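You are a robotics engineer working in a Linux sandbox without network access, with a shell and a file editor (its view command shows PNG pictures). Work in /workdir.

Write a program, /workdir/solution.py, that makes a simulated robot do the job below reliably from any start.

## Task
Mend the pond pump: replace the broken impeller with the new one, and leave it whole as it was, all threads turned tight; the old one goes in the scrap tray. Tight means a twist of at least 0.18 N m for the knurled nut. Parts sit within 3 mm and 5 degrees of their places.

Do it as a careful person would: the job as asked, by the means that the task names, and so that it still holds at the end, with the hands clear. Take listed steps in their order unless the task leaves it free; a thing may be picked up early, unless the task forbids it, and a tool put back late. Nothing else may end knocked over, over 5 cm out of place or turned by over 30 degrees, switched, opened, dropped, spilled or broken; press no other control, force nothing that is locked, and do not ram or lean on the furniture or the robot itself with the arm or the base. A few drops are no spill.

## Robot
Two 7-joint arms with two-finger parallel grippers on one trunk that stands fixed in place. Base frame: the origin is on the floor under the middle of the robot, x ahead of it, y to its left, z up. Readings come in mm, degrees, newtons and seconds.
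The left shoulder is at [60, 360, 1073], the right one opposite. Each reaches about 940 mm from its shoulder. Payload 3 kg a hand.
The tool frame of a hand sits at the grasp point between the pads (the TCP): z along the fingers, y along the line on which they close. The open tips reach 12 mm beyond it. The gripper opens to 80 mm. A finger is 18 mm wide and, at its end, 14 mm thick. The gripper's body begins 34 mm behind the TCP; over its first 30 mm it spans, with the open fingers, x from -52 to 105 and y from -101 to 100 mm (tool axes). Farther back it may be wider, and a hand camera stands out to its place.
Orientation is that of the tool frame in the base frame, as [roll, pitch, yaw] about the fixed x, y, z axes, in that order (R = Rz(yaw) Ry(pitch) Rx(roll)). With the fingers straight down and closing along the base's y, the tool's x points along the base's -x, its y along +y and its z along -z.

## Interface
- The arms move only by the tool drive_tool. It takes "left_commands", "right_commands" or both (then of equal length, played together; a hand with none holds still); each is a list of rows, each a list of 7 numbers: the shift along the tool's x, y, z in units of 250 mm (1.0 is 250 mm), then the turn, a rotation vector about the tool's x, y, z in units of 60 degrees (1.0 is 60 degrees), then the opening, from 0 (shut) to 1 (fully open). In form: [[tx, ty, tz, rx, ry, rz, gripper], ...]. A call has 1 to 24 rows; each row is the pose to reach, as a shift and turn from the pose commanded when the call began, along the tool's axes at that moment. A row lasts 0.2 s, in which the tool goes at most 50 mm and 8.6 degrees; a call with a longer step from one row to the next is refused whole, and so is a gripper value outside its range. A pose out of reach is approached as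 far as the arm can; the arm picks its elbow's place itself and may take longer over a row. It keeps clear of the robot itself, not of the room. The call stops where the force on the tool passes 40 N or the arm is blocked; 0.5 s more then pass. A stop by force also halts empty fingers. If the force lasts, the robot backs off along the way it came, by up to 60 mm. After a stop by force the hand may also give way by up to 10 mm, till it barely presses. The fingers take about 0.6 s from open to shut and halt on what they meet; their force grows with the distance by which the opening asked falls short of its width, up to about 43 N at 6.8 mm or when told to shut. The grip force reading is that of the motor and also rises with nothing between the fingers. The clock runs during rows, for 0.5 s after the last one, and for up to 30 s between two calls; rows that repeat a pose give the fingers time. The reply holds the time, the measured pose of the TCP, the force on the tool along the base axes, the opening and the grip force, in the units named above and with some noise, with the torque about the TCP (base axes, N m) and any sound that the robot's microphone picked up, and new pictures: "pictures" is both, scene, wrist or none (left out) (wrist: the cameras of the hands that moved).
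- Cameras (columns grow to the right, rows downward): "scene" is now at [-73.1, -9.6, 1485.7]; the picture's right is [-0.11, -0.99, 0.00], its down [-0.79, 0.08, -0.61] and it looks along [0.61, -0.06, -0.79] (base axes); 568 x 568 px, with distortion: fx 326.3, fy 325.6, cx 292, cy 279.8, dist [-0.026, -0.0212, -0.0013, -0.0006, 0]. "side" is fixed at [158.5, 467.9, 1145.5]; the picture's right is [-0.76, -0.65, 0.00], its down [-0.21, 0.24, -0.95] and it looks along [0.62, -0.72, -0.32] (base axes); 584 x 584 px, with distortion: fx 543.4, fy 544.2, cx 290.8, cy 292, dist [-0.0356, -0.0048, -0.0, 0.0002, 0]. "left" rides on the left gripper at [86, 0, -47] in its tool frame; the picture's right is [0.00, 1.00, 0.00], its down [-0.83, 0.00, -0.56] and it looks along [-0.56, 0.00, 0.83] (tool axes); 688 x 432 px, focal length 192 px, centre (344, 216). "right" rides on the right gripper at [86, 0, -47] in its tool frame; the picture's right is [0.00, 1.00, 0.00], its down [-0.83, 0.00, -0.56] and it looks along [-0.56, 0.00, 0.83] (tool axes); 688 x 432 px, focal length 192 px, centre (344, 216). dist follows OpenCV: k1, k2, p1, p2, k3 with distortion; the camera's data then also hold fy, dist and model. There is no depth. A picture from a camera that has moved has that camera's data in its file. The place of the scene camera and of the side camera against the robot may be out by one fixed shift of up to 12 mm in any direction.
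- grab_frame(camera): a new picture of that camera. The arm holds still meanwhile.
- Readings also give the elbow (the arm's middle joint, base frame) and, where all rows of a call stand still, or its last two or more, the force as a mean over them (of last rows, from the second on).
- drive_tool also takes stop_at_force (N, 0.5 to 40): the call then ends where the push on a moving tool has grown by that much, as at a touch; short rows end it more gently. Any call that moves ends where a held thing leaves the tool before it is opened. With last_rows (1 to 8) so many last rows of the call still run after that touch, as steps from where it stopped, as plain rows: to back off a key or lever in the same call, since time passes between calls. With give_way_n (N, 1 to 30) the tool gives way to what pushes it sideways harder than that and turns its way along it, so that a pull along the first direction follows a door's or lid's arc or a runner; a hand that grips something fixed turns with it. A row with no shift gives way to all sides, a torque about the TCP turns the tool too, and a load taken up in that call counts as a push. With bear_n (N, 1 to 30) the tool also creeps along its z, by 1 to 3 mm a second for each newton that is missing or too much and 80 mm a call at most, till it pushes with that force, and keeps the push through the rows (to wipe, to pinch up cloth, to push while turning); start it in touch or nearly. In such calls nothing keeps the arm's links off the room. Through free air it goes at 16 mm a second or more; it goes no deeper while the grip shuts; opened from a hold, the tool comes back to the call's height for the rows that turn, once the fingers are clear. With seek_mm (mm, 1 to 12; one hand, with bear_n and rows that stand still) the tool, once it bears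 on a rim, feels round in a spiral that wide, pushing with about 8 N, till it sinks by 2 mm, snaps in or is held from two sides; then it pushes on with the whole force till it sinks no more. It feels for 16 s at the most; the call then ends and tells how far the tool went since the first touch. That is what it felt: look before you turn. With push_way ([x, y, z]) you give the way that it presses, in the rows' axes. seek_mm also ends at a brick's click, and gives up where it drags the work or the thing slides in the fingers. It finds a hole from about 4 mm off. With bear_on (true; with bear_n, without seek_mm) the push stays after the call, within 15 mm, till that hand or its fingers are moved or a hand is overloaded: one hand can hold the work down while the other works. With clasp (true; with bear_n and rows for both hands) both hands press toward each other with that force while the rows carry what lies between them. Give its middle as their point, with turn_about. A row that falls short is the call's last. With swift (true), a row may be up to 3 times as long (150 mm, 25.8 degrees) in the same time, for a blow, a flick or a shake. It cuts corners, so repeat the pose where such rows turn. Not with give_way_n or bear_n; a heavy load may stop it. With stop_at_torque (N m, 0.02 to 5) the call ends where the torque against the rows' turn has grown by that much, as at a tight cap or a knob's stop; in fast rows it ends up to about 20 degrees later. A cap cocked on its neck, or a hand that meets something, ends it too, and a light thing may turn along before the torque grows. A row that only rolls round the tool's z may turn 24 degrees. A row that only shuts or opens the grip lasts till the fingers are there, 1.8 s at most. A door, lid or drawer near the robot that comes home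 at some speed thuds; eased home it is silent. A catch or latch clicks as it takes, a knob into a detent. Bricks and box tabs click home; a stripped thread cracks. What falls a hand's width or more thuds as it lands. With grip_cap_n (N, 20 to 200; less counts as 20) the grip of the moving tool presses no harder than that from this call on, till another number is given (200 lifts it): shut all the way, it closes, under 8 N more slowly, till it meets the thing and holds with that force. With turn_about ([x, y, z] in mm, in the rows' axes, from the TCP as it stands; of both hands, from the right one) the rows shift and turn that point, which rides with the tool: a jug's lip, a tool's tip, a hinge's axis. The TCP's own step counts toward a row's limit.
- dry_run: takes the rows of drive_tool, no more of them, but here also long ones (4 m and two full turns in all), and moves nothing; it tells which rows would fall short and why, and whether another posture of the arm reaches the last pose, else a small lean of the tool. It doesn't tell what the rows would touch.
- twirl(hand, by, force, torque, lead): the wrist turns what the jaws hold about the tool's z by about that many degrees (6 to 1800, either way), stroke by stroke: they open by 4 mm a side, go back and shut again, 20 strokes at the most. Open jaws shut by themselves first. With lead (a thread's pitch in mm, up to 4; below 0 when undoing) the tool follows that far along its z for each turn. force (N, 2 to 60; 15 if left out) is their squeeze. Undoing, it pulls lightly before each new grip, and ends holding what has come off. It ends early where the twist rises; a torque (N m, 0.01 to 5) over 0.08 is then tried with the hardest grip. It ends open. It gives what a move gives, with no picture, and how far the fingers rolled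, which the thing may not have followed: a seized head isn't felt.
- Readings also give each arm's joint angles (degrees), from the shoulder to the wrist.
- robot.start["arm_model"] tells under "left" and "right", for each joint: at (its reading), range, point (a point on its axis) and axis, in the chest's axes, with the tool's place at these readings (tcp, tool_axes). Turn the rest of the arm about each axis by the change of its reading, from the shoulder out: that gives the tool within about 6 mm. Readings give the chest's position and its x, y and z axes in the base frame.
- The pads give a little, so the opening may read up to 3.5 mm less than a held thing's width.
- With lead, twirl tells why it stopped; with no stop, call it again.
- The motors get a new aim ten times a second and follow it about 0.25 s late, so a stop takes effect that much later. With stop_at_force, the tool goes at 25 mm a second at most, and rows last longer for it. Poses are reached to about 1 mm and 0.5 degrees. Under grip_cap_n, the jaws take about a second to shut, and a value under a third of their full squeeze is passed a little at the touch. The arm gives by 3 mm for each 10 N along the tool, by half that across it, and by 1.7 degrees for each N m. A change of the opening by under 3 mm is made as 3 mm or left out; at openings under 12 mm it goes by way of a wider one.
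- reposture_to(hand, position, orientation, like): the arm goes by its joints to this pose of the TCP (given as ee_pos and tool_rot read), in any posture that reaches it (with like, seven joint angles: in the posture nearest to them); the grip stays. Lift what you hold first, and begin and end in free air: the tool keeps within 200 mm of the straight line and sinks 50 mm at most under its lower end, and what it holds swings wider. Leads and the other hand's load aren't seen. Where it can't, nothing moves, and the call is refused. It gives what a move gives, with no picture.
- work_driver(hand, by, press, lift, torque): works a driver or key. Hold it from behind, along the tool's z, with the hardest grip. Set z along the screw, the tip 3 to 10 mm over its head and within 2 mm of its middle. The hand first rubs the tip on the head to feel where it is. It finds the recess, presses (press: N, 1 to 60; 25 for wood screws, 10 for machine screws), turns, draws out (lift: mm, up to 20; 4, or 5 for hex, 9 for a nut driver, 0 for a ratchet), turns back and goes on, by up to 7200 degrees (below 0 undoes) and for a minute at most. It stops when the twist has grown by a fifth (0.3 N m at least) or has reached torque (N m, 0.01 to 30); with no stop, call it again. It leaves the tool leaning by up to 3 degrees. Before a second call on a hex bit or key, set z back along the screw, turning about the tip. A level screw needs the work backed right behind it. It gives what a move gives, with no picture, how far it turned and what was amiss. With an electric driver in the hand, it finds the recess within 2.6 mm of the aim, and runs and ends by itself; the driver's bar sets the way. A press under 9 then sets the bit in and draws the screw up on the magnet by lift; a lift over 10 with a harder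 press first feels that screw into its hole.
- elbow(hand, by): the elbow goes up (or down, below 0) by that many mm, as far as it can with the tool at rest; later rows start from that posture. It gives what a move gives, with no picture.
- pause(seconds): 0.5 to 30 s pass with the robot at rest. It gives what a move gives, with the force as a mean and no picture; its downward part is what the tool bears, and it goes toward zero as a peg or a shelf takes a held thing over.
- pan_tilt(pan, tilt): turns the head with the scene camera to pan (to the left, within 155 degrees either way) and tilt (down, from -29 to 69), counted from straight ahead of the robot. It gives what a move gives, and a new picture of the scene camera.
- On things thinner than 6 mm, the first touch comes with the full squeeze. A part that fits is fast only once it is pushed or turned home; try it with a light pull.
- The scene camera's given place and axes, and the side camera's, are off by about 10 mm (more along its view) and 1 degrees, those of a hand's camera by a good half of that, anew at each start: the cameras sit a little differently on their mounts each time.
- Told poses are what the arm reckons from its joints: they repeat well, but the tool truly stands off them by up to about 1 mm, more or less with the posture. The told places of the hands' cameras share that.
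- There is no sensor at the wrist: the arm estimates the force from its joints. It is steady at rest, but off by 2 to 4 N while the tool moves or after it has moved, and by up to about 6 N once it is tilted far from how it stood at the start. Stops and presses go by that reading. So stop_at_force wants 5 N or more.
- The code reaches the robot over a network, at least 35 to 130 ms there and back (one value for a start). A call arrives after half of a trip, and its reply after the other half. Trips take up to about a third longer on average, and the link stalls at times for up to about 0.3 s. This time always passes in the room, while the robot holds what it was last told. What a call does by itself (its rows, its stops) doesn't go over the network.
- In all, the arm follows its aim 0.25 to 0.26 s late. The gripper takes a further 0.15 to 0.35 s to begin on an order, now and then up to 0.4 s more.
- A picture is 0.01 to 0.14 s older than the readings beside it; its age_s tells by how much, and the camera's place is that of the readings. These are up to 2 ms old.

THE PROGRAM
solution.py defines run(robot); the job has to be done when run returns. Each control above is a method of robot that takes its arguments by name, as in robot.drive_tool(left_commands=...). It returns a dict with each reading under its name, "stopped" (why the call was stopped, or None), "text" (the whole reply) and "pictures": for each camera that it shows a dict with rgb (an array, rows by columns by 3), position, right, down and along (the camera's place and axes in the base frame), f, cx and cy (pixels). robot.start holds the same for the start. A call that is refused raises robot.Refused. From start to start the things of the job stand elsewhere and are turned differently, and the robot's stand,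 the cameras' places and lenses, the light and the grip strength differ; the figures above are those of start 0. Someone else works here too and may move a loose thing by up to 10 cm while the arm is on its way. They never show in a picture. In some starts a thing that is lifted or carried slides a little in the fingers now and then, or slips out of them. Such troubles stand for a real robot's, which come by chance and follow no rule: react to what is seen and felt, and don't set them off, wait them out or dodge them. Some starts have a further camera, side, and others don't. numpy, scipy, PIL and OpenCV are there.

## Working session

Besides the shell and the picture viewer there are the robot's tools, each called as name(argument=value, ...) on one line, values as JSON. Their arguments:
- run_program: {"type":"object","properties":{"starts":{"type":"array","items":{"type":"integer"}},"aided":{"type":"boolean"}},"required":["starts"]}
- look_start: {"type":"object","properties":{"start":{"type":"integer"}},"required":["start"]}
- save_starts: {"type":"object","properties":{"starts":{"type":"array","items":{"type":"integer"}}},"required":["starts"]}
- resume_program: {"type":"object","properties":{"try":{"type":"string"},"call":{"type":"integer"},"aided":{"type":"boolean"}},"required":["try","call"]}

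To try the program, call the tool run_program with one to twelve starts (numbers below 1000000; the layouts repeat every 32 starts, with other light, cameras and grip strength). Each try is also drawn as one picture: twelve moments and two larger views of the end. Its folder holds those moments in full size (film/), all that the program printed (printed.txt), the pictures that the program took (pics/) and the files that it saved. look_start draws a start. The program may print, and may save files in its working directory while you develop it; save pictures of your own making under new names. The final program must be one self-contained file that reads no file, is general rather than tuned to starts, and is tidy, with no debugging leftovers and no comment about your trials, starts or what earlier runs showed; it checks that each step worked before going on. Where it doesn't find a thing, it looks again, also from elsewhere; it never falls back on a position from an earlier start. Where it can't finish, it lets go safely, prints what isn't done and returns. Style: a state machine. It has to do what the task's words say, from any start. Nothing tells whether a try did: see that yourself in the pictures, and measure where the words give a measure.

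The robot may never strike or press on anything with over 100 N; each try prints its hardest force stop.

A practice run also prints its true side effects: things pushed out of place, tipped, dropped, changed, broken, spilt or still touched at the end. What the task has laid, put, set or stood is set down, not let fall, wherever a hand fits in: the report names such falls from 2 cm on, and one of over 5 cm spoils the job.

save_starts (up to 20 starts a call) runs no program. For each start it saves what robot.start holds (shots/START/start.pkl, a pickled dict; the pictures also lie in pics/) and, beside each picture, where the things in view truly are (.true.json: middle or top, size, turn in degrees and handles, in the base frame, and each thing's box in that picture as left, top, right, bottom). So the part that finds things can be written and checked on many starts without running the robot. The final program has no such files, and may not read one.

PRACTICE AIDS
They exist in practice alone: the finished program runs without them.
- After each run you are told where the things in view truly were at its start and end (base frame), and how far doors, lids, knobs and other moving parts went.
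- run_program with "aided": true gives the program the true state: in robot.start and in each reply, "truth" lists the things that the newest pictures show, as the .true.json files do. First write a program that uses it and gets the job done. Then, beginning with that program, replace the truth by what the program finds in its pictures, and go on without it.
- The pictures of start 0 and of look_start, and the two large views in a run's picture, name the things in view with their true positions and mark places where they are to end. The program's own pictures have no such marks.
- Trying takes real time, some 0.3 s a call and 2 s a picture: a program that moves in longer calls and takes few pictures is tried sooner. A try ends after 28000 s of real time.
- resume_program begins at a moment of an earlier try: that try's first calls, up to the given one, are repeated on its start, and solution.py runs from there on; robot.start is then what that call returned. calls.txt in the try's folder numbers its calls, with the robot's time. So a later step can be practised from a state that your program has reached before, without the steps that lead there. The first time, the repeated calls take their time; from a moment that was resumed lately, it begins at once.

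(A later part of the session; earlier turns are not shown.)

```bash
cd /workdir && ls && wc -l src/* && cat src/a_motion.py
```

```text
cal1.py
crops.py
data
dev.py
e1.py
e10.py
e2.py
e3.py
e4.py
e5.py
e6.py
e7.py
e8.py
e9.py
ed.py
keep.sh
lg.sh
lib0.py
lib1.py
mont.py
pics
plantest.py
reach.py
runs
shots
solution.py
src
start0
summ.py
t1.py
  222 src/a_motion.py
   31 src/b_vision.py
  598 src/c_job.py
   49 src/d_dev.py
   49 src/e_truth.py
  949 total
"""Mend the pond pump: open it, swap the impeller, and close it tight again.

Lengths are in mm, angles in degrees, forces in N, all in the robot's base frame.
"""
from dataclasses import dataclass
from enum import Enum

import cv2
import numpy as np
from scipy import ndimage
from scipy.optimize import least_squares
from scipy.spatial.transform import Rotation

TABLE = 740.0            # height of the table top
DECK = TABLE + 70.0      # top face of the pump housing
STUD_CIRCLE = 51.0
STUD_TOP = TABLE + 87.0
FULL_REACH = 698.0       # shoulder to wrist, nearly stretched
EASY_REACH = 678.0       # shoulder to wrist, for fine work
UP = np.array([0.0, 0.0, 1.0])


class Setback(Exception):
    """A step did not work; it is worth another try."""


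@dataclass(frozen=True)
class Shape:
    """Measures of a round part; heights count from its underside."""
    radius: float
    height: float
    shoulder: float  # height of its wide portion
    grip: float      # height of the TCP in a grip from above
    width: float     # finger gap in that grip
    opening: float   # finger gap for coming and going
    seat: float      # where its underside lies in the whole pump
    lead_in: float   # how far over its seat it first can touch


CAGE = Shape(70, 75, 52, 69, 31, 60, TABLE + 62, 16)
COVER = Shape(64, 32, 6, 24, 29, 44, DECK, 20)
NUT = Shape(13, 17, 17, 18, 25, 33, DECK + 6, 11)
IMPELLER = Shape(23, 68, 48, 64, 13, 34, TABLE + 22, 48)


@dataclass(eq=False)
class Part:
    """What is known of one part."""
    name: str
    shape: Shape
    where: str = 'pump'      # pump, table, hand or tray
    xy: np.ndarray = None
    foot: float = TABLE      # height of its underside
    turn: float = 0.0        # bearing of one of the cover's holes
    spot: np.ndarray = None  # the place on the table that is kept free for it


def norm(v):
    return np.linalg.norm(v, axis=-1)


def heading(angle):
    a = np.radians(angle)
    return np.stack([np.cos(a), np.sin(a)], -1)


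def bearing(v):
    return np.degrees(np.arctan2(v[..., 1], v[..., 0]))


def wrap(angle, period=360.0):
    return (angle + period / 2) % period - period / 2


def at_height(xy, z):
    xy = np.asarray(xy, float)
    return np.concatenate([xy, np.broadcast_to(z, xy.shape[:-1])[..., None]], -1)


def tool_axes(pose):
    """A pose is x, y, z, yaw, pitch, roll.

    With all angles zero the fingers point down and the hand camera is on the
    robot's side. A positive pitch swings the finger tips away from the camera.
    """
    yaw, pitch, roll = pose[3:]
    return Rotation.from_euler('ZYX', [yaw, 180 - pitch, roll], degrees=True)


# ---------------------------------------------------------------- moving

class Arm:
    """Drives one arm by poses in the base frame."""

    def __init__(self, robot, side):
        self.robot, self.side, self.reply = robot, side, robot.start
        self.sign = 1 if side == 'left' else -1
        self.shoulder = np.array([60.0, 360.0 * self.sign, 1073.0])
        self.opening = 80.0
        self.mount = None        # the hand camera's offset from its told place
        self.aim = np.zeros(6)   # the pose last commanded
        self.aim = self.pose

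    def reading(self, name):
        return np.array(self.reply[f'{self.side}_{name}'], float)

    @property
    def pose(self):
        turn = Rotation.from_euler('xyz', self.reading('tool_rot'), degrees=True)
        level = turn * Rotation.from_euler('y', 180, degrees=True)
        yaw, pitch, roll = level.as_euler('ZYX', degrees=True)
        yaw = self.aim[3] + wrap(yaw - self.aim[3])
        return np.r_[self.reading('ee_pos'), yaw, -pitch, -roll]

    @property
    def gap(self):
        return float(self.reading('finger_gap'))

    @property
    def push(self):
        return self.reading('contact_force')[2]

    def heard(self, sound):
        lines = self.reply['text'].splitlines()
        return any(line.startswith('heard') and sound in line for line in lines)

    def outward(self, xy):
        return bearing(np.asarray(xy) - self.shoulder[:2])

    def yaw_range(self, xy):
        middle = self.outward(xy) - 45 * self.sign
        return middle - 144, middle + 144

    def reach(self, z, lean=0.0, length=FULL_REACH):
        """Level distance from the shoulder that the TCP gets to at height z."""
        cos, sin = heading(lean)
        wrist_rise = z + 207 * cos - 88 * sin - self.shoulder[2]
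        return np.sqrt(length ** 2 - wrist_rise ** 2) + 207 * sin + 88 * cos

    def slack(self, xy, z, lean=0.0, length=FULL_REACH):
        return self.reach(z, lean, length) - norm(xy - self.shoulder[:2])

    def lean_for(self, xy, z):
        """The least outward lean of the fingers that reaches a point."""
        leans = (lean for lean in range(0, 50, 3) if self.slack(xy, z, lean) >= 0)
        return next(leans, np.inf)

    def within_reach(self, xy, z, lean=0.0):
        return xy + min(self.slack(xy, z, lean), 0) * heading(self.outward(xy))

    def call(self, control, **arguments):
        self.reply = getattr(self.robot, control)(**arguments)
        return self.reply['stopped']

    def play(self, path, picture=False, **options):
        """Go through poses, one a row. Returns why the arm stopped early, if it did."""
        while path:
            back = tool_axes(self.aim).inv()
            rows = []
            for pose in path[:24]:
                spin = self.aim[3] - pose[3]
                if np.allclose(pose[4:], self.aim[4:]) and norm(pose[4:]) < 1e-6:
                    turn = spin * UP
                elif abs(spin) < 150:
                    turn = (back * tool_axes(pose)).as_rotvec(degrees=True)
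                else:
                    break
                shift = back.apply(pose[:3] - self.aim[:3])
                rows.append(np.r_[shift / 250, turn / 60, self.opening / 80].tolist())
            before, self.aim, path = self.aim, path[len(rows) - 1].copy(), path[len(rows):]
            if picture and not path:
                options['pictures'] = 'wrist'
            stopped = self.call('drive_tool', **{f'{self.side}_commands': rows}, **options)
            if stopped:
                plumb = np.allclose(np.delete(before - self.aim, 2), 0)
                if plumb and "row's line" in self.reply['text']:
                    self.aim[2] = self.pose[2]
                else:
                    self.aim[3] = (before[3] + self.aim[3]) / 2
                    self.aim = self.pose
                return stopped
        return None

    def go(self, xy=None, z=None, yaw=None, pitch=None, step=40.0, wait=0, **options):
        """Go straight to a pose, at most `step` a row; what is not given stays."""
        goal = self.aim.copy()
        if xy is not None:
            goal[:2] = xy
        if z is not None:
            goal[2] = z
        if yaw is not None:
            goal[3] = yaw
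        if pitch is not None:
            goal[4:] = pitch, 0.0
        way = goal - self.aim
        only_spins = norm(np.r_[way[:2], goal[4:], way[4:]]) < 1e-6 and abs(way[2]) < 1
        rows = max(norm(way[:3]) / step, norm(way[3:]) / (24 if only_spins else 8), 1)
        rows = int(np.ceil(rows - 1e-6))
        path = [self.aim + way * k / rows for k in range(1, rows + 1)]
        return self.play(path + [goal] * wait, **options)

    def jaws(self, opening):
        self.opening = opening
        self.go()

    def feel_down(self, z, slack):
        """Sink gently to a touch, expected within `slack` of z. Returns the TCP's height."""
        for _ in range(3):
            before = self.pose[2]
            stopped = self.go(z=z - slack - 3, step=3, stop_at_force=7)
            if not stopped or self.pose[2] < z + slack or self.pose[2] > before - 0.7:
                break
        return self.pose[2]

    def look(self, **goal):
        """Go to a pose in free air, come to rest and take a picture."""
        if self.go(**goal, wait=2, picture=True):
            raise Setback(f'the {self.side} hand met something')
        view = View(self.reply['pictures'][self.side], self.mount)
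        error = (self.pose - self.aim)[:3]
        self.aim[:3] += error * (1.0 if norm(error) > 2.5 else 0.3)
        return view
```

```bash
cd /workdir && cat src/b_vision.py src/c_job.py
```

```text
# ---------------------------------------------------------------- seeing

class View:
    """A hand camera's picture, with the camera's place."""

    def __init__(self, picture, mount=None):
        self.rgb = np.asarray(picture['rgb'], np.float32)
        self.focal = picture['f']
        self.centre = np.array([picture['cx'], picture['cy']]) - 0.5
        self.told_place = np.array(picture['position'], float)
        axes = np.stack([picture['right'], picture['down'], picture['along']], 1)
        self.told_axes = Rotation.from_matrix(axes)
        self.remount(np.zeros(6) if mount is None else mount)

    def remount(self, mount):
        self.place = self.told_place + self.told_axes.apply(mount[:3])
        self.axes = (self.told_axes * Rotation.from_rotvec(mount[3:], degrees=True)).as_matrix()

    def pixel(self, points):
        local = (points - self.place) @ self.axes
        return local[..., :2] / np.maximum(local[..., 2:], 1e-3) * self.focal + self.centre

    def ray(self, pixels):
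        return at_height((pixels - self.centre) / self.focal, 1.0) @ self.axes.T

    def ground(self, pixels, z):
        """Where the rays through pixels meet the level z."""
        ray = self.ray(pixels)
        return self.place[:2] + ray[..., :2] * (z - self.place[2]) / np.minimum(ray[..., 2:], -1e-3)


# ---------------------------------------------------------------- the job

class State(Enum):
    SURVEY = 'find the pump, the new impeller and the tray'
    CAGE_OFF = 'take the cage off'
    PUMP_NEAR = 'draw the pump within reach'
    NUTS_OFF = 'undo the nuts'
    COVER_OFF = 'take the cover off'
    OLD_OUT = 'put the broken impeller in the tray'
    NEW_IN = 'seat the new impeller'
    COVER_ON = 'seat the cover'
    NUTS_ON = 'turn the nuts tight'
    PUMP_BACK = 'slide the pump back to its place'
    CAGE_ON = 'press the cage on'
    DONE = 'nothing'


def hand_outline(opening):
    """Points round the underside of the gripper's body and its finger tips (tool axes)."""
    body = [(x, y, -34) for x in (-52, 35) for y in np.linspace(-101, 101, 7)]
    camera = [(x, y, -34) for x in (70, 110) for y in (-30, 30)]
    tips = [(x, y * (opening / 2 + 17), 12) for x in (-9, 9) for y in (-1, 1)]
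    return np.array(body + camera + tips, float)


def clearance(points, things):
    """Least distance of points (last but one axis) from upright cylinders x, y, radius, top."""
    beside = norm(points[..., None, :2] - things[:, :2]) - things[:, 2]
    above = 2 * (points[..., None, 2] - things[:, 3])
    return np.maximum(beside, above).min((-1, -2))


class Job:
    """The state machine. Each state has the method of its name, which returns the next state."""

    TRIES = 6

    def __init__(self, robot):
        self.robot = robot
        self.arms = [Arm(robot, 'left'), Arm(robot, 'right')]
        self.arm = None      # the arm now at work
        self.fitter = None   # the arm that works on the pump
        self.cage = Part('strainer cage', CAGE, foot=CAGE.seat)
        self.cover = Part('pump cover', COVER, foot=COVER.seat)
        self.nuts = [Part('knurled nut', NUT, foot=NUT.seat) for _ in range(3)]
        self.old = Part('broken impeller', IMPELLER, foot=IMPELLER.seat)
        self.new = Part('new impeller', IMPELLER, 'table')
        self.parts = [self.cage, self.cover, *self.nuts, self.old, self.new]
        self.held = None
        self.offset = np.zeros(2)   # of the held part from the TCP, at yaw zero
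        self.pump = self.pump_home = self.bench = self.tray = self.table = None
        self.stud_turn = 0.0
        self.tight = []

    def run(self):
        state, setbacks = State.SURVEY, 0
        while state is not State.DONE:
            try:
                state, setbacks = getattr(self, state.name.lower())(), 0
            except (Setback, self.robot.Refused) as setback:
                setbacks += 1
                print(f'Trying to {state.value}: {setback}.')
                self.free_hand()
                if setbacks == self.TRIES:
                    break
        self.withdraw()
        undone = list(State)[list(State).index(state):-1]
        print('Not done: ' + '; '.join(s.value for s in undone) if undone else 'The pump is mended.')

    # ---- room to move

    def stud(self, nut):
        return self.pump + STUD_CIRCLE * heading(self.stud_turn + 120 * self.nuts.index(nut))

    def things(self, but=None, planned=False):
        """What stands on the table (or is planned to), as upright cylinders x, y, radius, top."""
        fitted = [p.foot + p.shape.height for p in self.parts if p.where == 'pump']
        things = [(*self.tray, 80, TABLE + 30)]
        for xy in (self.pump, self.pump_home, self.bench) if planned else (self.pump,):
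            things += [(*xy, 72, max(fitted + [STUD_TOP])), (*xy, 100, DECK - 15)]
        for part in self.parts:
            places = [(part.xy, part.foot)] if part.where in ('table', 'tray') else []
            if planned and part.spot is not None:
                in_passing = part.shape is IMPELLER    # it needs its place, but is never in the way
                places.append((part.spot, TABLE - IMPELLER.height * in_passing))
            for xy, foot in [] if part is but else places:
                things += [(*xy, part.shape.radius, foot + part.shape.shoulder),
                           (*xy, part.shape.width / 2, foot + part.shape.height)]
        return np.array(things)

    def use(self, arm):
        if self.arm not in (None, arm):
            self.rest(self.arm)
        self.arm = arm

    def rest(self, arm):
        self.arm = arm
        self.travel(np.array([350.0, 290.0 * arm.sign]), TABLE + 310, 0.0, level=TABLE + 220)

    def safe_level(self, start, goal):
        """Height at which the hand and its load pass over everything on a way."""
        hang, radius = (self.held.shape.grip, self.held.shape.radius) if self.held else (12, 0)
        things = self.things()
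        distance = norm(np.linspace(start, goal, 30)[:, None] - things[:, :2]).min(0) - things[:, 2]
        under_load = things[distance < max(radius, 50) + 10, 3] + hang + 10
        under_body = things[distance < 135, 3] - 20 + 1.5 * abs(self.arm.aim[4])
        return max([TABLE + 38 + hang, *under_load, *under_body])

    def travel(self, xy, z, yaw, pitch=0.0, look=False, level=None):
        """Rise, turn, cross over and sink to a pose in free air."""
        arm = self.arm
        start = arm.aim[:2].copy()
        legs = []
        if norm(xy - start) > 12 or abs(yaw - arm.aim[3]) > 8:
            level = level or self.safe_level(start, xy)
            if arm.aim[2] < level - 1:
                legs.append(dict(z=level))
            lows, highs = zip(arm.yaw_range(start), arm.yaw_range(xy))
            midway = np.clip(yaw, max(lows) - 8, min(highs) + 8)
            if abs(midway - arm.aim[3]) > 50 and not (self.held and pitch):
                if norm(arm.aim[4:]) > 0:
                    legs.append(dict(xy=arm.within_reach(start, level), pitch=0.0))
                legs.append(dict(yaw=midway))
            if z < level - 1:
                legs.append(dict(xy=xy, z=level, yaw=yaw, pitch=pitch))
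        goal = dict(xy=xy, z=z, yaw=yaw, pitch=pitch)
        for leg in legs if look else legs + [goal]:
            stopped = arm.go(**leg)
            self.check_hold()
            if stopped:
                raise Setback(f'the {arm.side} hand met something')
        view = arm.look(**goal) if look else None
        if norm(arm.pose[:2] - xy) > 8:
            arm.aim = arm.pose
            raise Setback(f'the {arm.side} hand fell short')
        return view

    def grip_yaws(self, arm, part, xy):
        """Yaws that a part at xy can be gripped with, the handiest first."""
        low, high = arm.yaw_range(xy)
        if part is self.cover:
            yaws = part.turn + 120 * np.arange(-5, 6)
        else:
            yaws = arm.outward(xy) + 30 * np.arange(-7, 8)
        return sorted(yaws[(yaws > low) & (yaws < high)], key=lambda y: abs(y - arm.outward(xy)))

    def roomiest_yaw(self, arm, part, xy, planned=False):
        """The yaw that leaves the hand most room round a part on the table, and that room."""
        outline, things = hand_outline(part.shape.opening + 10), self.things(part, planned)
        tcp = at_height(xy, TABLE + part.shape.grip)
        options = [(yaw, min(clearance(tcp + tool_axes([0, 0, 0, yaw, 0, 0]).apply(outline), things), 20))
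                   for yaw in self.grip_yaws(arm, part, xy)]
        return max(options, key=lambda option: option[1])

    def attitude(self, part, xy, lean):
        """Yaw and pitch of the hand for taking or leaving a part at xy."""
        arm = self.arm
        if lean:
            return arm.outward(xy) - 180 * arm.sign, -lean
        if norm(xy - self.pump) < 70:
            return self.grip_yaws(arm, part, xy)[0], 0.0
        return self.roomiest_yaw(arm, part, xy)[0], 0.0

    def free_spot(self, part, also=None, toward=None):
        """Choose and keep a clear place for a part, in easy reach of the fitter.

        With `also`, that arm has to reach it too, on the part's way from or to `toward`.
        """
        shape, fitter = part.shape, self.fitter
        spots = self.table.clear_spots(shape.radius + (15 if shape.radius > 40 else 32))
        things = self.things(part, planned=True)
        room = (norm(spots[:, None] - things[:, :2]) - things[:, 2]).min(1) - shape.radius
        z = TABLE + shape.grip
        cost = norm(spots - (self.bench if part.spot is None else part.spot)) + 3 * np.maximum(40 - room, 0)
        if also:
            cost += 4 * np.maximum(20 - also.slack(spots, z), 0)
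        if toward is not None:
            cost += 0.3 * norm(spots - toward)
        usable = (room > 12) & (fitter.slack(spots, z) > 10)
        others = [(p, p.xy if p.spot is None else p.spot) for p in self.parts
                  if p is not part and (p.where == 'table' or p.spot is not None)]
        part.spot = None
        needs = [(p, xy, min(self.roomiest_yaw(fitter, p, xy, True)[1], 10)) for p, xy in others]
        for part.spot in spots[usable][np.argsort(cost[usable])]:
            if all(self.roomiest_yaw(fitter, p, xy, True)[1] >= need
                   for p, xy, need in [(part, part.spot, 10)] + needs if norm(xy - part.spot) < 220):
                return part.spot
        part.spot = None
        raise Setback(f'no free place for the {part.name}')

    def plan_places(self):
        """Choose where the pump is worked on and where its parts wait."""
        fitter, z = self.fitter, TABLE + IMPELLER.grip
        short = fitter.slack(self.pump, NUT.seat + NUT.grip, length=EASY_REACH) - STUD_CIRCLE
        self.bench = self.pump + min(short, 0) * heading(fitter.outward(self.pump))
        for part in self.parts:
            part.spot = None
        self.free_spot(self.cover)
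        for part, far_end in ((self.old, self.tray), (self.new, self.new.xy)):
            if fitter.lean_for(far_end, z):
                self.free_spot(part, self.best_arm(far_end)[0], far_end)
        for part in (self.cage, *self.nuts):
            self.free_spot(part)

    # ---- looking

    def look_over(self, xy, z, yaw=None):
        arm = self.arm
        xy = arm.within_reach(xy, z)
        return self.travel(xy, z, arm.outward(xy) if yaw is None else yaw, look=True)

    def look_at_pump(self):
        """Measure the pump's middle and the bearing of its studs afresh."""
        self.use(self.fitter)
        self.arm.opening = 80.0
        for height in (75, 75, 160, 75, 260, 75, 75):
            seen = self.sight_pump(self.look_over(self.pump, DECK + height))
            if seen:
                shift = norm(seen[0] - self.pump)
                self.pump = seen[0]
                self.stud_turn += wrap(seen[1] - self.stud_turn, 120)
                for part in self.parts:
                    if part.where == 'pump':
                        part.xy = self.stud(part) if part.shape is NUT else self.pump
                        part.turn = self.stud_turn
                if height < 100 and shift < 15:
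                    return
        raise Setback('the pump is not to be seen')

    def search(self, part):
        """Look for a part from higher up, and from round about its last place."""
        self.arm.opening = 80.0
        around = [(part.xy, 180), (part.xy, 280)]
        around += [(part.xy + 170 * heading(a), 260) for a in (180, 90, 270)]
        for xy, height in around:
            if self.sight(part, self.look_over(xy, TABLE + height), 300):
                return
        raise Setback(f'the {part.name} is not to be seen')

    # ---- handling

    def check_hold(self):
        part, arm = self.held, self.arm
        if part and (arm.gap < part.shape.width - 5 or 'left the' in (arm.reply['stopped'] or '')):
            self.held = None
            part.where, part.xy, part.foot = 'table', arm.pose[:2], TABLE
            raise Setback(f'the {part.name} slipped out of the fingers')

    def hover(self, part, lean=0.0, yaw=None):
        """Bring the open hand right over a part, by sight."""
        arm = self.arm
        for _ in range(5):
            z = part.foot + part.shape.grip
            need = max(lean, arm.lean_for(part.xy, z))
            if need == np.inf:
                raise Setback(f'the {part.name} is out of reach')
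            attitude = self.attitude(part, part.xy, need) if yaw is None else (yaw, 0.0)
            before, arm.opening = part.xy, max(part.shape.opening, 60.0)
            if not self.sight(part, self.travel(part.xy, z + 45, *attitude, look=True), 25):
                self.search(part)
            elif norm(part.xy - before) < 8:
                return
        raise Setback(f'the {part.name} does not keep still')

    def close_on(self, part):
        """Sink round the part under the hand and shut the fingers on it."""
        arm, shape = self.arm, part.shape
        z = part.foot + shape.grip
        arm.opening = shape.opening + (10 if part.where == 'table' else 0)
        arm.go(part.xy, part.foot + shape.height + 18, step=10, wait=2)
        if arm.go(z=z, step=5, stop_at_force=10) and arm.go(z=z, step=5, stop_at_force=10):
            raise Setback(f'the fingers landed on something beside the {part.name}')
        arm.jaws(0.0)
        if abs(arm.gap - shape.width) > 3:
            raise Setback(f'the fingers missed the {part.name}')

    def note_grip(self, part):
        pose = self.arm.pose
        self.offset = np.array([(part.xy - pose[:2]) @ heading(pose[3]), 0.0])
        self.held, part.where = part, 'hand'

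    def pick(self, part, lean=0.0):
        self.hover(part, lean)
        self.close_on(part)
        rise = part.shape.lead_in + 6 if part.where == 'pump' else 15
        self.note_grip(part)
        self.arm.go(z=self.arm.aim[2] + rise, step=8)
        self.check_hold()

    def tcp_for(self, xy, yaw):
        """Where the TCP has to be for the held part to be at xy."""
        return xy - self.offset[0] * heading(yaw) - self.offset[1] * heading(yaw + 90)

    def let_go(self, where, foot):
        arm, part = self.arm, self.held
        pose = arm.pose
        part.where, part.foot, part.spot = where, foot, None
        part.xy = 2 * pose[:2] - self.tcp_for(pose[:2], pose[3])
        self.held = None
        arm.jaws(part.shape.opening)
        arm.go(z=pose[2] + part.shape.height - part.shape.grip + 25, step=12)

    def put(self, xy, where='table'):
        """Set the held part down on the table or in the tray."""
        arm, part = self.arm, self.held
        foot = TABLE + (4 if where == 'tray' else 0)
        lean = -arm.aim[4] if arm.aim[4] < -2 else 0.0
        yaw, pitch = self.attitude(part, xy, lean)
        z = foot + part.shape.grip
        self.travel(self.tcp_for(xy, yaw), z + 16, yaw, pitch)
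        arm.feel_down(z, 3)
        self.check_hold()
        self.let_go(where, foot)

    def fit(self, xy, yaw, seated_over=1.5):
        """Lower the held part into its seat at xy, feeling for it if it catches."""
        arm, part = self.arm, self.held
        z = part.shape.seat + part.shape.grip
        tcp = self.tcp_for(xy, yaw)
        arm.go(tcp, z + part.shape.lead_in + 4, yaw, 0.0, step=6, wait=1)
        self.check_hold()
        reached = arm.feel_down(z, seated_over)
        self.check_hold()
        if reached > z + seated_over:
            arm.play([arm.aim] * 3, bear_n=6, seek_mm=4)
            arm.aim = arm.pose
            reached = arm.feel_down(z, seated_over)
            self.check_hold()
        if reached > z + seated_over:
            raise Setback(f'the {part.name} does not go into its seat')

    def show_to_pump(self, xy, yaw):
        """Carry the held part over its seat and look how it lies in the fingers."""
        shape = self.held.shape
        z = max(shape.seat + shape.grip + shape.lead_in + 20, self.safe_level(xy, xy))
        view = self.travel(self.tcp_for(xy, yaw), z, yaw, look=True)
        self.check_hold()
        return self.sight_held(view)

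    def top_of(self, part):
        """Feel with shut fingers how far a fitted part stands proud of its seat."""
        arm = self.arm
        z = part.shape.seat + part.shape.height + 12
        arm.jaws(0.0)
        proud = arm.feel_down(z, 1.5) - z
        arm.go(z=z + proud + 15)
        return proud

    def drag_pump(self, goal):
        """Slide the closed pump by the cover's tube, taking part of its weight."""
        arm, z = self.arm, COVER.seat + COVER.grip
        self.hover(self.cover, arm.lean_for(goal, z))
        self.close_on(self.cover)
        shift = goal - self.cover.xy
        arm.go(z=z + 7, step=4)
        arm.go(arm.aim[:2] + shift, step=6, wait=2)
        arm.go(z=z, step=3, wait=1)
        arm.jaws(COVER.opening)
        arm.go(z=z + 40, step=12)
        self.pump = goal
        self.look_at_pump()
        if norm(self.pump - goal) > 12:
            raise Setback('the pump did not follow the hand')

    def stroke(self, start, end, **options):
        """Take a new grip on a nut at one yaw, and turn it to another along its thread."""
        arm = self.arm
        if abs(arm.aim[3] - start) > 1:
            arm.jaws(NUT.opening)
            if norm(arm.aim[4:]) > 0:
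                arm.go(pitch=0.0)
            arm.go(yaw=start)
            arm.jaws(0.0)
        if abs(arm.gap - NUT.width) > 3:
            raise Setback('the nut is not between the fingers')
        return arm.go(z=arm.aim[2] + (end - start) / 360, yaw=end, **options)

    def unscrew(self, nut):
        arm = self.arm
        low, high = arm.yaw_range(nut.xy)
        self.hover(nut, yaw=low)
        self.close_on(nut)
        for _ in range(14):
            self.stroke(low, high)
            nut.foot = arm.aim[2] - NUT.grip
            if nut.foot > NUT.seat + 6:
                z = arm.pose[2]
                arm.go(z=arm.aim[2] + 3.5, wait=2)
                if arm.pose[2] > z + 2:
                    self.note_grip(nut)
                    arm.go(z=z + 14, step=5)
                    return
                arm.go(z=NUT.seat + NUT.grip + 5.5)
        raise Setback('a nut does not come off')

    def screw_down(self, nut):
        arm = self.arm
        low, high = arm.yaw_range(nut.xy)
        self.hover(nut, yaw=high)
        self.close_on(nut)
        for _ in range(10):
            left = 360 * (nut.foot - NUT.seat) - 100
            if left < 30:
                break
            self.stroke(high, max(low, high - left), stop_at_torque=0.4)
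            nut.foot -= (high - arm.aim[3]) / 360
        arm.call('twirl', hand=arm.side, by=720, force=25, torque=0.3, lead=1.0)
        tight = 'twist' in arm.reply['text']
        arm.aim[3] = (low + high) / 2
        arm.aim, arm.opening = arm.pose, max(arm.gap, NUT.opening)
        arm.go(z=NUT.seat + NUT.height + 25, step=12)
        proud = self.top_of(nut)
        nut.foot = NUT.seat + max(proud, 0)
        if not tight or abs(proud) > 1.5:
            raise Setback('a nut is not tight yet')

    def free_hand(self):
        """After a setback: set down what is held, open the fingers and rise."""
        arm = self.arm
        try:
            if self.held:
                arm.go(z=arm.aim[2] + self.held.shape.lead_in, step=8)
                self.put(self.free_spot(self.held, arm))
        except (Setback, self.robot.Refused) as setback:
            print(f'Setting a part down: {setback}.')
        if self.held:
            foot = arm.feel_down(TABLE + self.held.shape.grip, 3) - self.held.shape.grip
            self.let_go('table', foot)
        else:
            arm.jaws(max(arm.opening, min(arm.gap + 8, 80.0)))
            arm.go(z=max(arm.aim[2], TABLE + 160), step=15)

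    def withdraw(self):
        try:
            self.rest(self.arm)
        except (Setback, self.robot.Refused) as setback:
            print(f'Withdrawing: {setback}.')

    def best_arm(self, *places):
        """Take up work with the arm that reaches an impeller at all places with the least lean."""
        z = TABLE + IMPELLER.grip
        leans = [max(arm.lean_for(xy, z) for xy in places) for arm in self.arms]
        lean, _, arm = min(zip(leans, (arm is not self.fitter for arm in self.arms), self.arms))
        return arm, lean

    # ---- states

    def survey(self):
        views = []
        for arm in sorted(self.arms, key=lambda arm: -arm.sign * arm.aim[1]):
            self.rest(arm)
            views.append(arm.look(pitch=16.0))
        self.sight_table(views)
        self.pump = self.pump_home = self.cage.xy
        self.fitter = max(self.arms, key=lambda arm: arm.slack(self.pump, DECK))
        self.arm = self.fitter
        self.calibrate()
        self.plan_places()
        return State.CAGE_OFF

    def cage_off(self):
        arm, cage = self.arm, self.cage
        if cage.where == 'pump':
            self.hover(cage)
            self.pump = self.pump_home = cage.xy
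            self.close_on(cage)
            z = arm.aim[2]
            arm.go(z=z + 20, step=10, wait=2)
            if arm.push < -12:
                arm.go(z=z, step=4)
                raise Setback('the cage sticks')
            self.note_grip(cage)
            self.check_hold()
        else:
            self.pick(cage)
        self.put(self.free_spot(cage))
        return State.PUMP_NEAR

    def pump_near(self):
        self.look_at_pump()
        arm, z = self.arm, NUT.seat + NUT.grip
        if min(arm.slack(nut.xy, z, length=EASY_REACH + 8) for nut in self.nuts) < 0:
            self.drag_pump(self.bench)
        return State.NUTS_OFF

    def nuts_off(self):
        for nut in self.nuts:
            if nut.where == 'pump':
                self.look_at_pump()
                self.unscrew(nut)
                self.put(self.free_spot(nut))
                return State.NUTS_OFF
        return State.COVER_OFF

    def cover_off(self):
        if self.cover.where == 'pump':
            self.look_at_pump()
        self.pick(self.cover)
        self.put(self.free_spot(self.cover))
        return State.OLD_OUT

    def old_out(self):
        old = self.old
        if old.where == 'pump':
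            self.look_at_pump()
            self.pick(old)
            carrier, _ = self.best_arm(self.tray)
            if self.arm.lean_for(self.tray, TABLE + IMPELLER.grip):
                self.put(self.free_spot(old, carrier))
                return State.OLD_OUT
        else:
            carrier, lean = self.best_arm(old.xy, self.tray)
            self.use(carrier)
            self.calibrate()
            self.pick(old, lean)
        self.put(self.tray, 'tray')
        self.look_over(self.tray, TABLE + 160)
        return State.NEW_IN

    def new_in(self):
        new = self.new
        carrier, lean = self.best_arm(new.xy)
        if carrier is not self.fitter or lean:
            self.use(carrier)
            self.calibrate()
            self.pick(new)
            self.put(self.free_spot(new, carrier))
            return State.NEW_IN
        self.look_at_pump()
        self.pick(new)
        if self.arm.aim[4] < -2:
            raise Setback('the new impeller has to be taken anew')
        yaw = self.arm.outward(self.pump)
        self.show_to_pump(self.pump, yaw)
        self.fit(self.pump, yaw, 8)
        self.let_go('pump', IMPELLER.seat)
        self.top_of(new)
        return State.COVER_ON

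    def cover_on(self):
        cover = self.cover
        self.look_at_pump()
        self.pick(cover)
        cover.turn = self.stud_turn
        yaw = self.grip_yaws(self.arm, cover, self.pump)[0]
        self.show_to_pump(self.pump, yaw)
        self.fit(self.pump, yaw + wrap(self.stud_turn - cover.turn, 120), 8)
        self.let_go('pump', COVER.seat)
        self.top_of(cover)
        return State.NUTS_ON

    def nuts_on(self):
        for nut in self.nuts:
            if nut not in self.tight:
                if nut.where != 'pump':
                    self.look_at_pump()
                    self.pick(nut)
                    yaw = self.arm.outward(self.pump)
                    self.show_to_pump(self.stud(nut), yaw)
                    self.fit(self.stud(nut), yaw, 8)
                    self.let_go('pump', NUT.seat + 6)
                self.screw_down(nut)
                self.tight.append(nut)
                return State.NUTS_ON
        return State.PUMP_BACK

    def pump_back(self):
        self.look_at_pump()
        if norm(self.pump - self.pump_home) > 12:
            self.drag_pump(self.pump_home)
        return State.CAGE_ON

    def cage_on(self):
        arm, cage = self.arm, self.cage
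        z = CAGE.seat + CAGE.grip
        self.pick(cage, arm.lean_for(self.pump, z))
        yaw, pitch = self.attitude(cage, self.pump, -arm.aim[4] if arm.aim[4] < -2 else 0.0)
        self.travel(self.tcp_for(self.pump, yaw), z + 52, yaw, pitch, look=True)
        arm.go(z=z + 35, step=10)
        if arm.feel_down(z, 5) > z + 5:
            raise Setback('the cage does not go over the housing')
        for depth in (8, 3, 3, 3, 3):
            arm.go(z=arm.aim[2] - depth, step=2, wait=2)
            if arm.heard('snap') or arm.push > 31:
                break
        snapped = arm.heard('snap')
        arm.go(z=arm.pose[2], step=5)
        self.let_go('pump', CAGE.seat)
        self.top_of(cage)
        if not snapped:
            raise Setback('the cage did not snap on')
        return State.DONE


def run(robot):
    Job(robot).run()
```

```bash
cd /workdir && cat src/d_dev.py src/e_truth.py; cat e10.py; cat keep.sh; cat dev.py
```

```text
# ================= development harness
import pickle, sys, traceback, time
np.set_printoptions(precision=1, suppress=True, linewidth=220)
LOG = open('log.txt', 'w')
def log(*a): print(*a, file=LOG, flush=True)
_print = print
def print(*a, **k):
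    _print(*a, **k)
    if 'file' not in k: _print('!!', *a, file=LOG, flush=True)
class D: n = 0; seen = {}; truth = []; known = {}; calls = 0; job = None
def _stack():
    names = []; f = sys._getframe(2)
    while f and f.f_code.co_name != 'run':
        if f.f_code.co_name not in ('play', 'go', 'call', '_call', 'wrapper'): names.append(f.f_code.co_name)
        f = f.f_back
    return names[::-1]
_call0 = Arm.call
def _call(s, control, **k):
    D.calls += 1
    out = _call0(s, control, **k); r = s.reply; st = _stack()
    ex = [x[:130] for x in r['text'].split('\n') if not x.startswith(('left_', 'right_', 'time_s', 'chest', 'head pan', 'pictures')) and 'joints allow' not in x]
    log(D.calls, f"{r['time_s']:.0f}s", s.side[0], '.'.join(st), s.aim[:5], 'e', s.pose - s.aim, 'F', s.reading('contact_force'), 'T', s.reading('wrist_torque')[2], 'g', s.gap, *ex)
    if s.side in (r.get('pictures') or {}):
        p = dict(r['pictures'][s.side]); p['png'] = cv2.imencode('.png', np.asarray(p.pop('rgb'))[..., ::-1])[1].tobytes()
        j = D.job
        p.update(cam=s.side, tag='.'.join(st), truth=r.get('truth'), mount=s.mount, call=D.calls, read={k: v for k, v in r.items() if k not in ('pictures', 'truth', 'arm_model')},
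                 held=j.held.name if j.held else None, parts=[{k: v for k, v in vars(q).items() if k != 'shape'} for q in j.parts], pump=j.pump, stud_turn=j.stud_turn, target=getattr(D, 'target', None))
        D.n += 1; pickle.dump(p, open(f'v{D.n:03d}_{st[0]}.pkl', 'wb'))
        D.truth = t = r.get('truth') or []
        new = [f"{x['name']} {[int(v) for v in x['centre']]} y{x['yaw']:.0f} t{x.get('tilt')}" for x in t if 'centre' in x and D.seen.get(str(x['centre']) + x['name']) != (x['yaw'], x.get('tilt'))]
        log('     pic', D.n, '; '.join(new))
        for x in t:
            if 'centre' in x: D.seen[str(x['centre']) + x['name']] = (x['yaw'], x.get('tilt'))
            D.known[x['name']] = x
    return out
Arm.call = _call
def _trace(cls, name):
    f = getattr(cls, name)
    def wrapper(s, *a, **k):
        if a and isinstance(a[0], Part): D.target = s.parts.index(a[0])
        out = f(s, *a, **k); log('     =', name, getattr(a[0], 'name', '') if a else '', out if not isinstance(out, float) else round(out, 2)); return out
    setattr(cls, name, wrapper)
for _n in ('top_of', 'free_spot', 'hover'): _trace(Job, _n)
def run(robot):
    D.job = Job(robot)
    try: D.job.run()
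    except Exception: print(traceback.format_exc())


# ================= truth in place of sight
def _xy(t): return np.array(t.get('centre', t.get('top'))[:2], float)
class TrueTable:
    def clear_spots(s, r):
        g = np.stack(np.meshgrid(np.arange(400, 900, 8.), np.arange(-700, 800, 8.)), -1).reshape(-1, 2)
        t = D.known['scrap tray']; depth = 255 + (g - _xy(t)) @ heading(t['yaw'] + 90); side = -(g - _xy(t)) @ heading(t['yaw'])
        ok = (depth > r) & (depth < 260) & (side > -370 + r) & (side < 850 - r)
        if 'parts board' in D.known: ok &= norm(g - _xy(D.known['parts board'])) > 57 + r
        return g[ok]
def sight_table(s, views):
    s.table = TrueTable(); s.tray = _xy(D.known['scrap tray']); s.cage.xy = _xy(D.known['strainer cage']); s.new.xy = _xy(D.known['new impeller'])
class Abort(Exception): pass
def sight(s, part, view, within):
    c = [t for t in D.truth if t['name'] == part.name and norm(_xy(t) - part.xy) < within
         and not any(q is not part and q.name == part.name and norm(q.xy - _xy(t)) < 6 for q in s.parts)]
    if not c: return False
    t = min(c, key=lambda t: norm(_xy(t) - part.xy))
    if t['tilt'] > 12:
        xy = _xy(t); lo, hi = s.arm.yaw_range(xy); s.arm.opening = 80.
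        for z in (t['foot_top_z'][1] + 130, max(t['foot_top_z'][1] + 60, 880)):
            for y in (lo + 24, lo + 144, hi - 24): s.look_over(xy, z, y)
        raise Abort(str(t))
    part.xy, part.turn = _xy(t), t['yaw']
    if part.where != 'pump': part.foot = t['foot_top_z'][0]
    return True
def sight_pump(s, view):
    c = [t for t in D.truth if t['name'] == 'pump housing']
    if not c: return None
    t = c[0]; E = [_xy(t) + 6.9 * heading(t['yaw'] + 180) + 14.8 * heading(t['yaw'] - 90)]
    E += 2 * [_xy(u) for u in D.truth if u['name'] in ('pump cover', 'new impeller', 'broken impeller') and norm(_xy(u) - E[0]) < 4]
    log('     pump', np.array(E).ravel())
    return np.mean(E, 0), t['yaw']
def sight_held(s, view):
    pose = s.arm.pose
    c = [t for t in D.truth if t['name'] == s.held.name and norm(_xy(t) - pose[:2]) < 15]
    if c:
        log('     held', s.offset, (_xy(c[0]) - pose[:2]) @ heading(pose[3]), pose[2] - c[0]['foot_top_z'][0] - s.held.shape.grip, c[0]['tilt']); s.held.turn = c[0]['yaw']
        s.offset[0] = (_xy(c[0]) - pose[:2]) @ heading(pose[3])
def calibrate(s):
    arm = s.arm
    if arm.mount is not None: return
    arm.opening = 80.; c = s.cage.xy; z = s.cage.foot + 120; lo, hi = arm.yaw_range(c)
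    s.look_over(c, z + 80)
    for y in (lo + 24, lo + 144, hi - 24)[::arm.sign]: s.look_over(c, z, y)
    s.look_over(c, z); arm.look(xy=arm.aim[:2] + 20 * heading(arm.aim[3]), z=z + 25, pitch=24)
    arm.mount = np.zeros(6)
Job.sight_table, Job.sight, Job.sight_pump, Job.sight_held, Job.calibrate = sight_table, sight, sight_pump, sight_held, calibrate

def run(robot):
    a = Arm(robot, 'left'); a.say('start'); xy=a.aim[:2].copy(); lo,hi=a.span(xy); a.aim[3]=lo+(a.aim[3]-lo)%360
    def nut(tag):
        r=robot.grab_frame(camera='left'); t=r['truth']
        n=[x for x in t if x['name']=='knurled nut' and np.linalg.norm(x['centre'][:2]-xy)<8]; h=[x for x in t if x['name']=='pump cover']
        log(tag,'hand %.0f'%a.pose()[3],'nut',n and (n[0]['yaw']-h[0]['yaw'])%360,'pump',h[0]['yaw'],'T',a.get('wrist_torque')[2],'e %.1f'%(a.pose()[3]-a.aim[3]),'gap',a.get('finger_gap'),'gf',a.get('gripper_force'),'S' if a.last['stopped'] else '')
    def turn(by,rate,**k):
        n=int(np.ceil(abs(by)/rate)); a.play([(a.aim+np.r_[0,0,0,by*(i+1)/n,0,0],0) for i in range(n)],**k)
    nut('begin'); turn(-60,20); nut('pre')
    for i in range(20): turn(-3,3); nut('step')
    for th in (0.15,0.2,0.25,0.3,0.35):
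        for rep in range(2):
            turn(45,15); nut('back'); turn(-8,4); turn(-72,3,stop_at_torque=th); nut(f'stop {th}')
            if a.aim[3]<lo+110: a.jaw(33); a.go(yaw=hi-60); a.jaw(0)
    for rate in (3,8,24,24):
        a.jaw(33); a.go(yaw=hi-70); a.jaw(0)
        turn(70,20); nut('back')
        for rep in range(3): turn(-72,rate); nut(f'rate {rate}')
    for i in range(8):
        a.jaw(33); a.go(yaw=-100+4*i); a.jaw(0); turn(-20,20); nut('jerk')
#!/bin/bash
# move the newest run's pickles to data/
n=$(ls runs | tail -1 | cut -d_ -f1)
for d in runs/${n}_*; do b=$(basename $d); mkdir -p data/$b; mv $d/*.pkl data/$b/ 2>/dev/null; cp $d/log.txt data/$b/ 2>/dev/null; rm -rf $d/pics; done; echo $n; date
import pickle,glob,cv2,numpy as np
from scipy.spatial.transform import Rotation as Rot
np.set_printoptions(precision=2, suppress=True, linewidth=200)
def load(f):
    p=pickle.load(open(f,'rb')); p['rgb']=cv2.imdecode(np.frombuffer(p.pop('png'),np.uint8),1)[...,::-1].copy(); p['file']=f
    return p
def loadall(pat): return [load(f) for f in sorted(glob.glob(pat))]
def tool(p):
    r=p['read'];h=p['cam']
    return np.array(r[h+'_ee_pos']),Rot.from_euler('xyz',r[h+'_tool_rot'],degrees=True).as_matrix()
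def grid(ims,cols,out='pics/m.png',sc=1,labels=None):
    ims=[np.dstack([i]*3) if i.ndim==2 else i for i in ims]
    ims=[cv2.resize(np.ascontiguousarray(i),None,fx=sc,fy=sc,interpolation=cv2.INTER_CUBIC if sc>1 else cv2.INTER_AREA) for i in ims]
    if labels:
        for i,l in zip(ims,labels): cv2.putText(i,str(l),(3,14),0,0.45,(255,255,0),1)
    H=max(i.shape[0] for i in ims);W=max(i.shape[1] for i in ims);rows=(len(ims)+cols-1)//cols
    g=np.zeros((rows*H,cols*W,3),np.uint8)
    for k,i in enumerate(ims): g[k//cols*H:k//cols*H+i.shape[0],k%cols*W:k%cols*W+i.shape[1]]=i
    cv2.imwrite(out,g[...,::-1])
def tr(p,name): return [t for t in p['truth'] if t['name']==name]
```

resume_program(try="014_start13", call=301, aided=true)

```text
start 13: the program ran to its end; ended at 723 s after 177 calls; force stops 0; side effects: pond nut is still touched; picture: runs/015_start13/film.png
truly, at the start (base frame, mm): pump housing middle [726.0, 91.0, 783.0], turned -80.0 degrees; new impeller middle [707.0, 270.0, 774.0], turned -64.0 degrees; pump cover middle [710.0, 95.0, 826.0], turned -80.0 degrees; knurled nut middle [719.0, 45.0, 824.0], turned -80.0 degrees; knurled nut middle [749.0, 128.0, 824.0], turned -80.0 degrees; knurled nut middle [662.0, 112.0, 824.0], turned -80.0 degrees; strainer cage middle [710.0, 95.0, 840.0], turned -80.0 degrees; scrap tray top [849.0, -148.0, 744.0], turned -93.0 degrees; scrap tray middle [849.0, -148.0, 755.0], turned -93.0 degrees; parts board middle [873.0, 381.0, 753.0], turned -93.0 degrees
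truly, at the end (base frame, mm): pump housing middle [725.0, 92.0, 783.0], turned -79.0 degrees; new impeller middle [709.0, 97.0, 796.0], turned -78.0 degrees; pump cover middle [710.0, 97.0, 826.0], turned -79.0 degrees; knurled nut middle [748.0, 130.0, 824.0], turned -36.0 degrees; knurled nut middle [648.0, -60.0, 748.0], turned 42.0 degrees; strainer cage middle [713.0, 404.0, 777.0], turned -54.0 degrees; broken impeller middle [848.0, -147.0, 778.0], turned -130.0 degrees; scrap tray top [849.0, -148.0, 744.0], turned -93.0 degrees; parts board middle [873.0, 381.0, 753.0], turned -93.0 degrees; scrap tray middle [849.0, -148.0, 755.0], turned -93.0 degrees; leaflet middle [1073.0, 110.0, 873.0], turned -86.0 degrees
```

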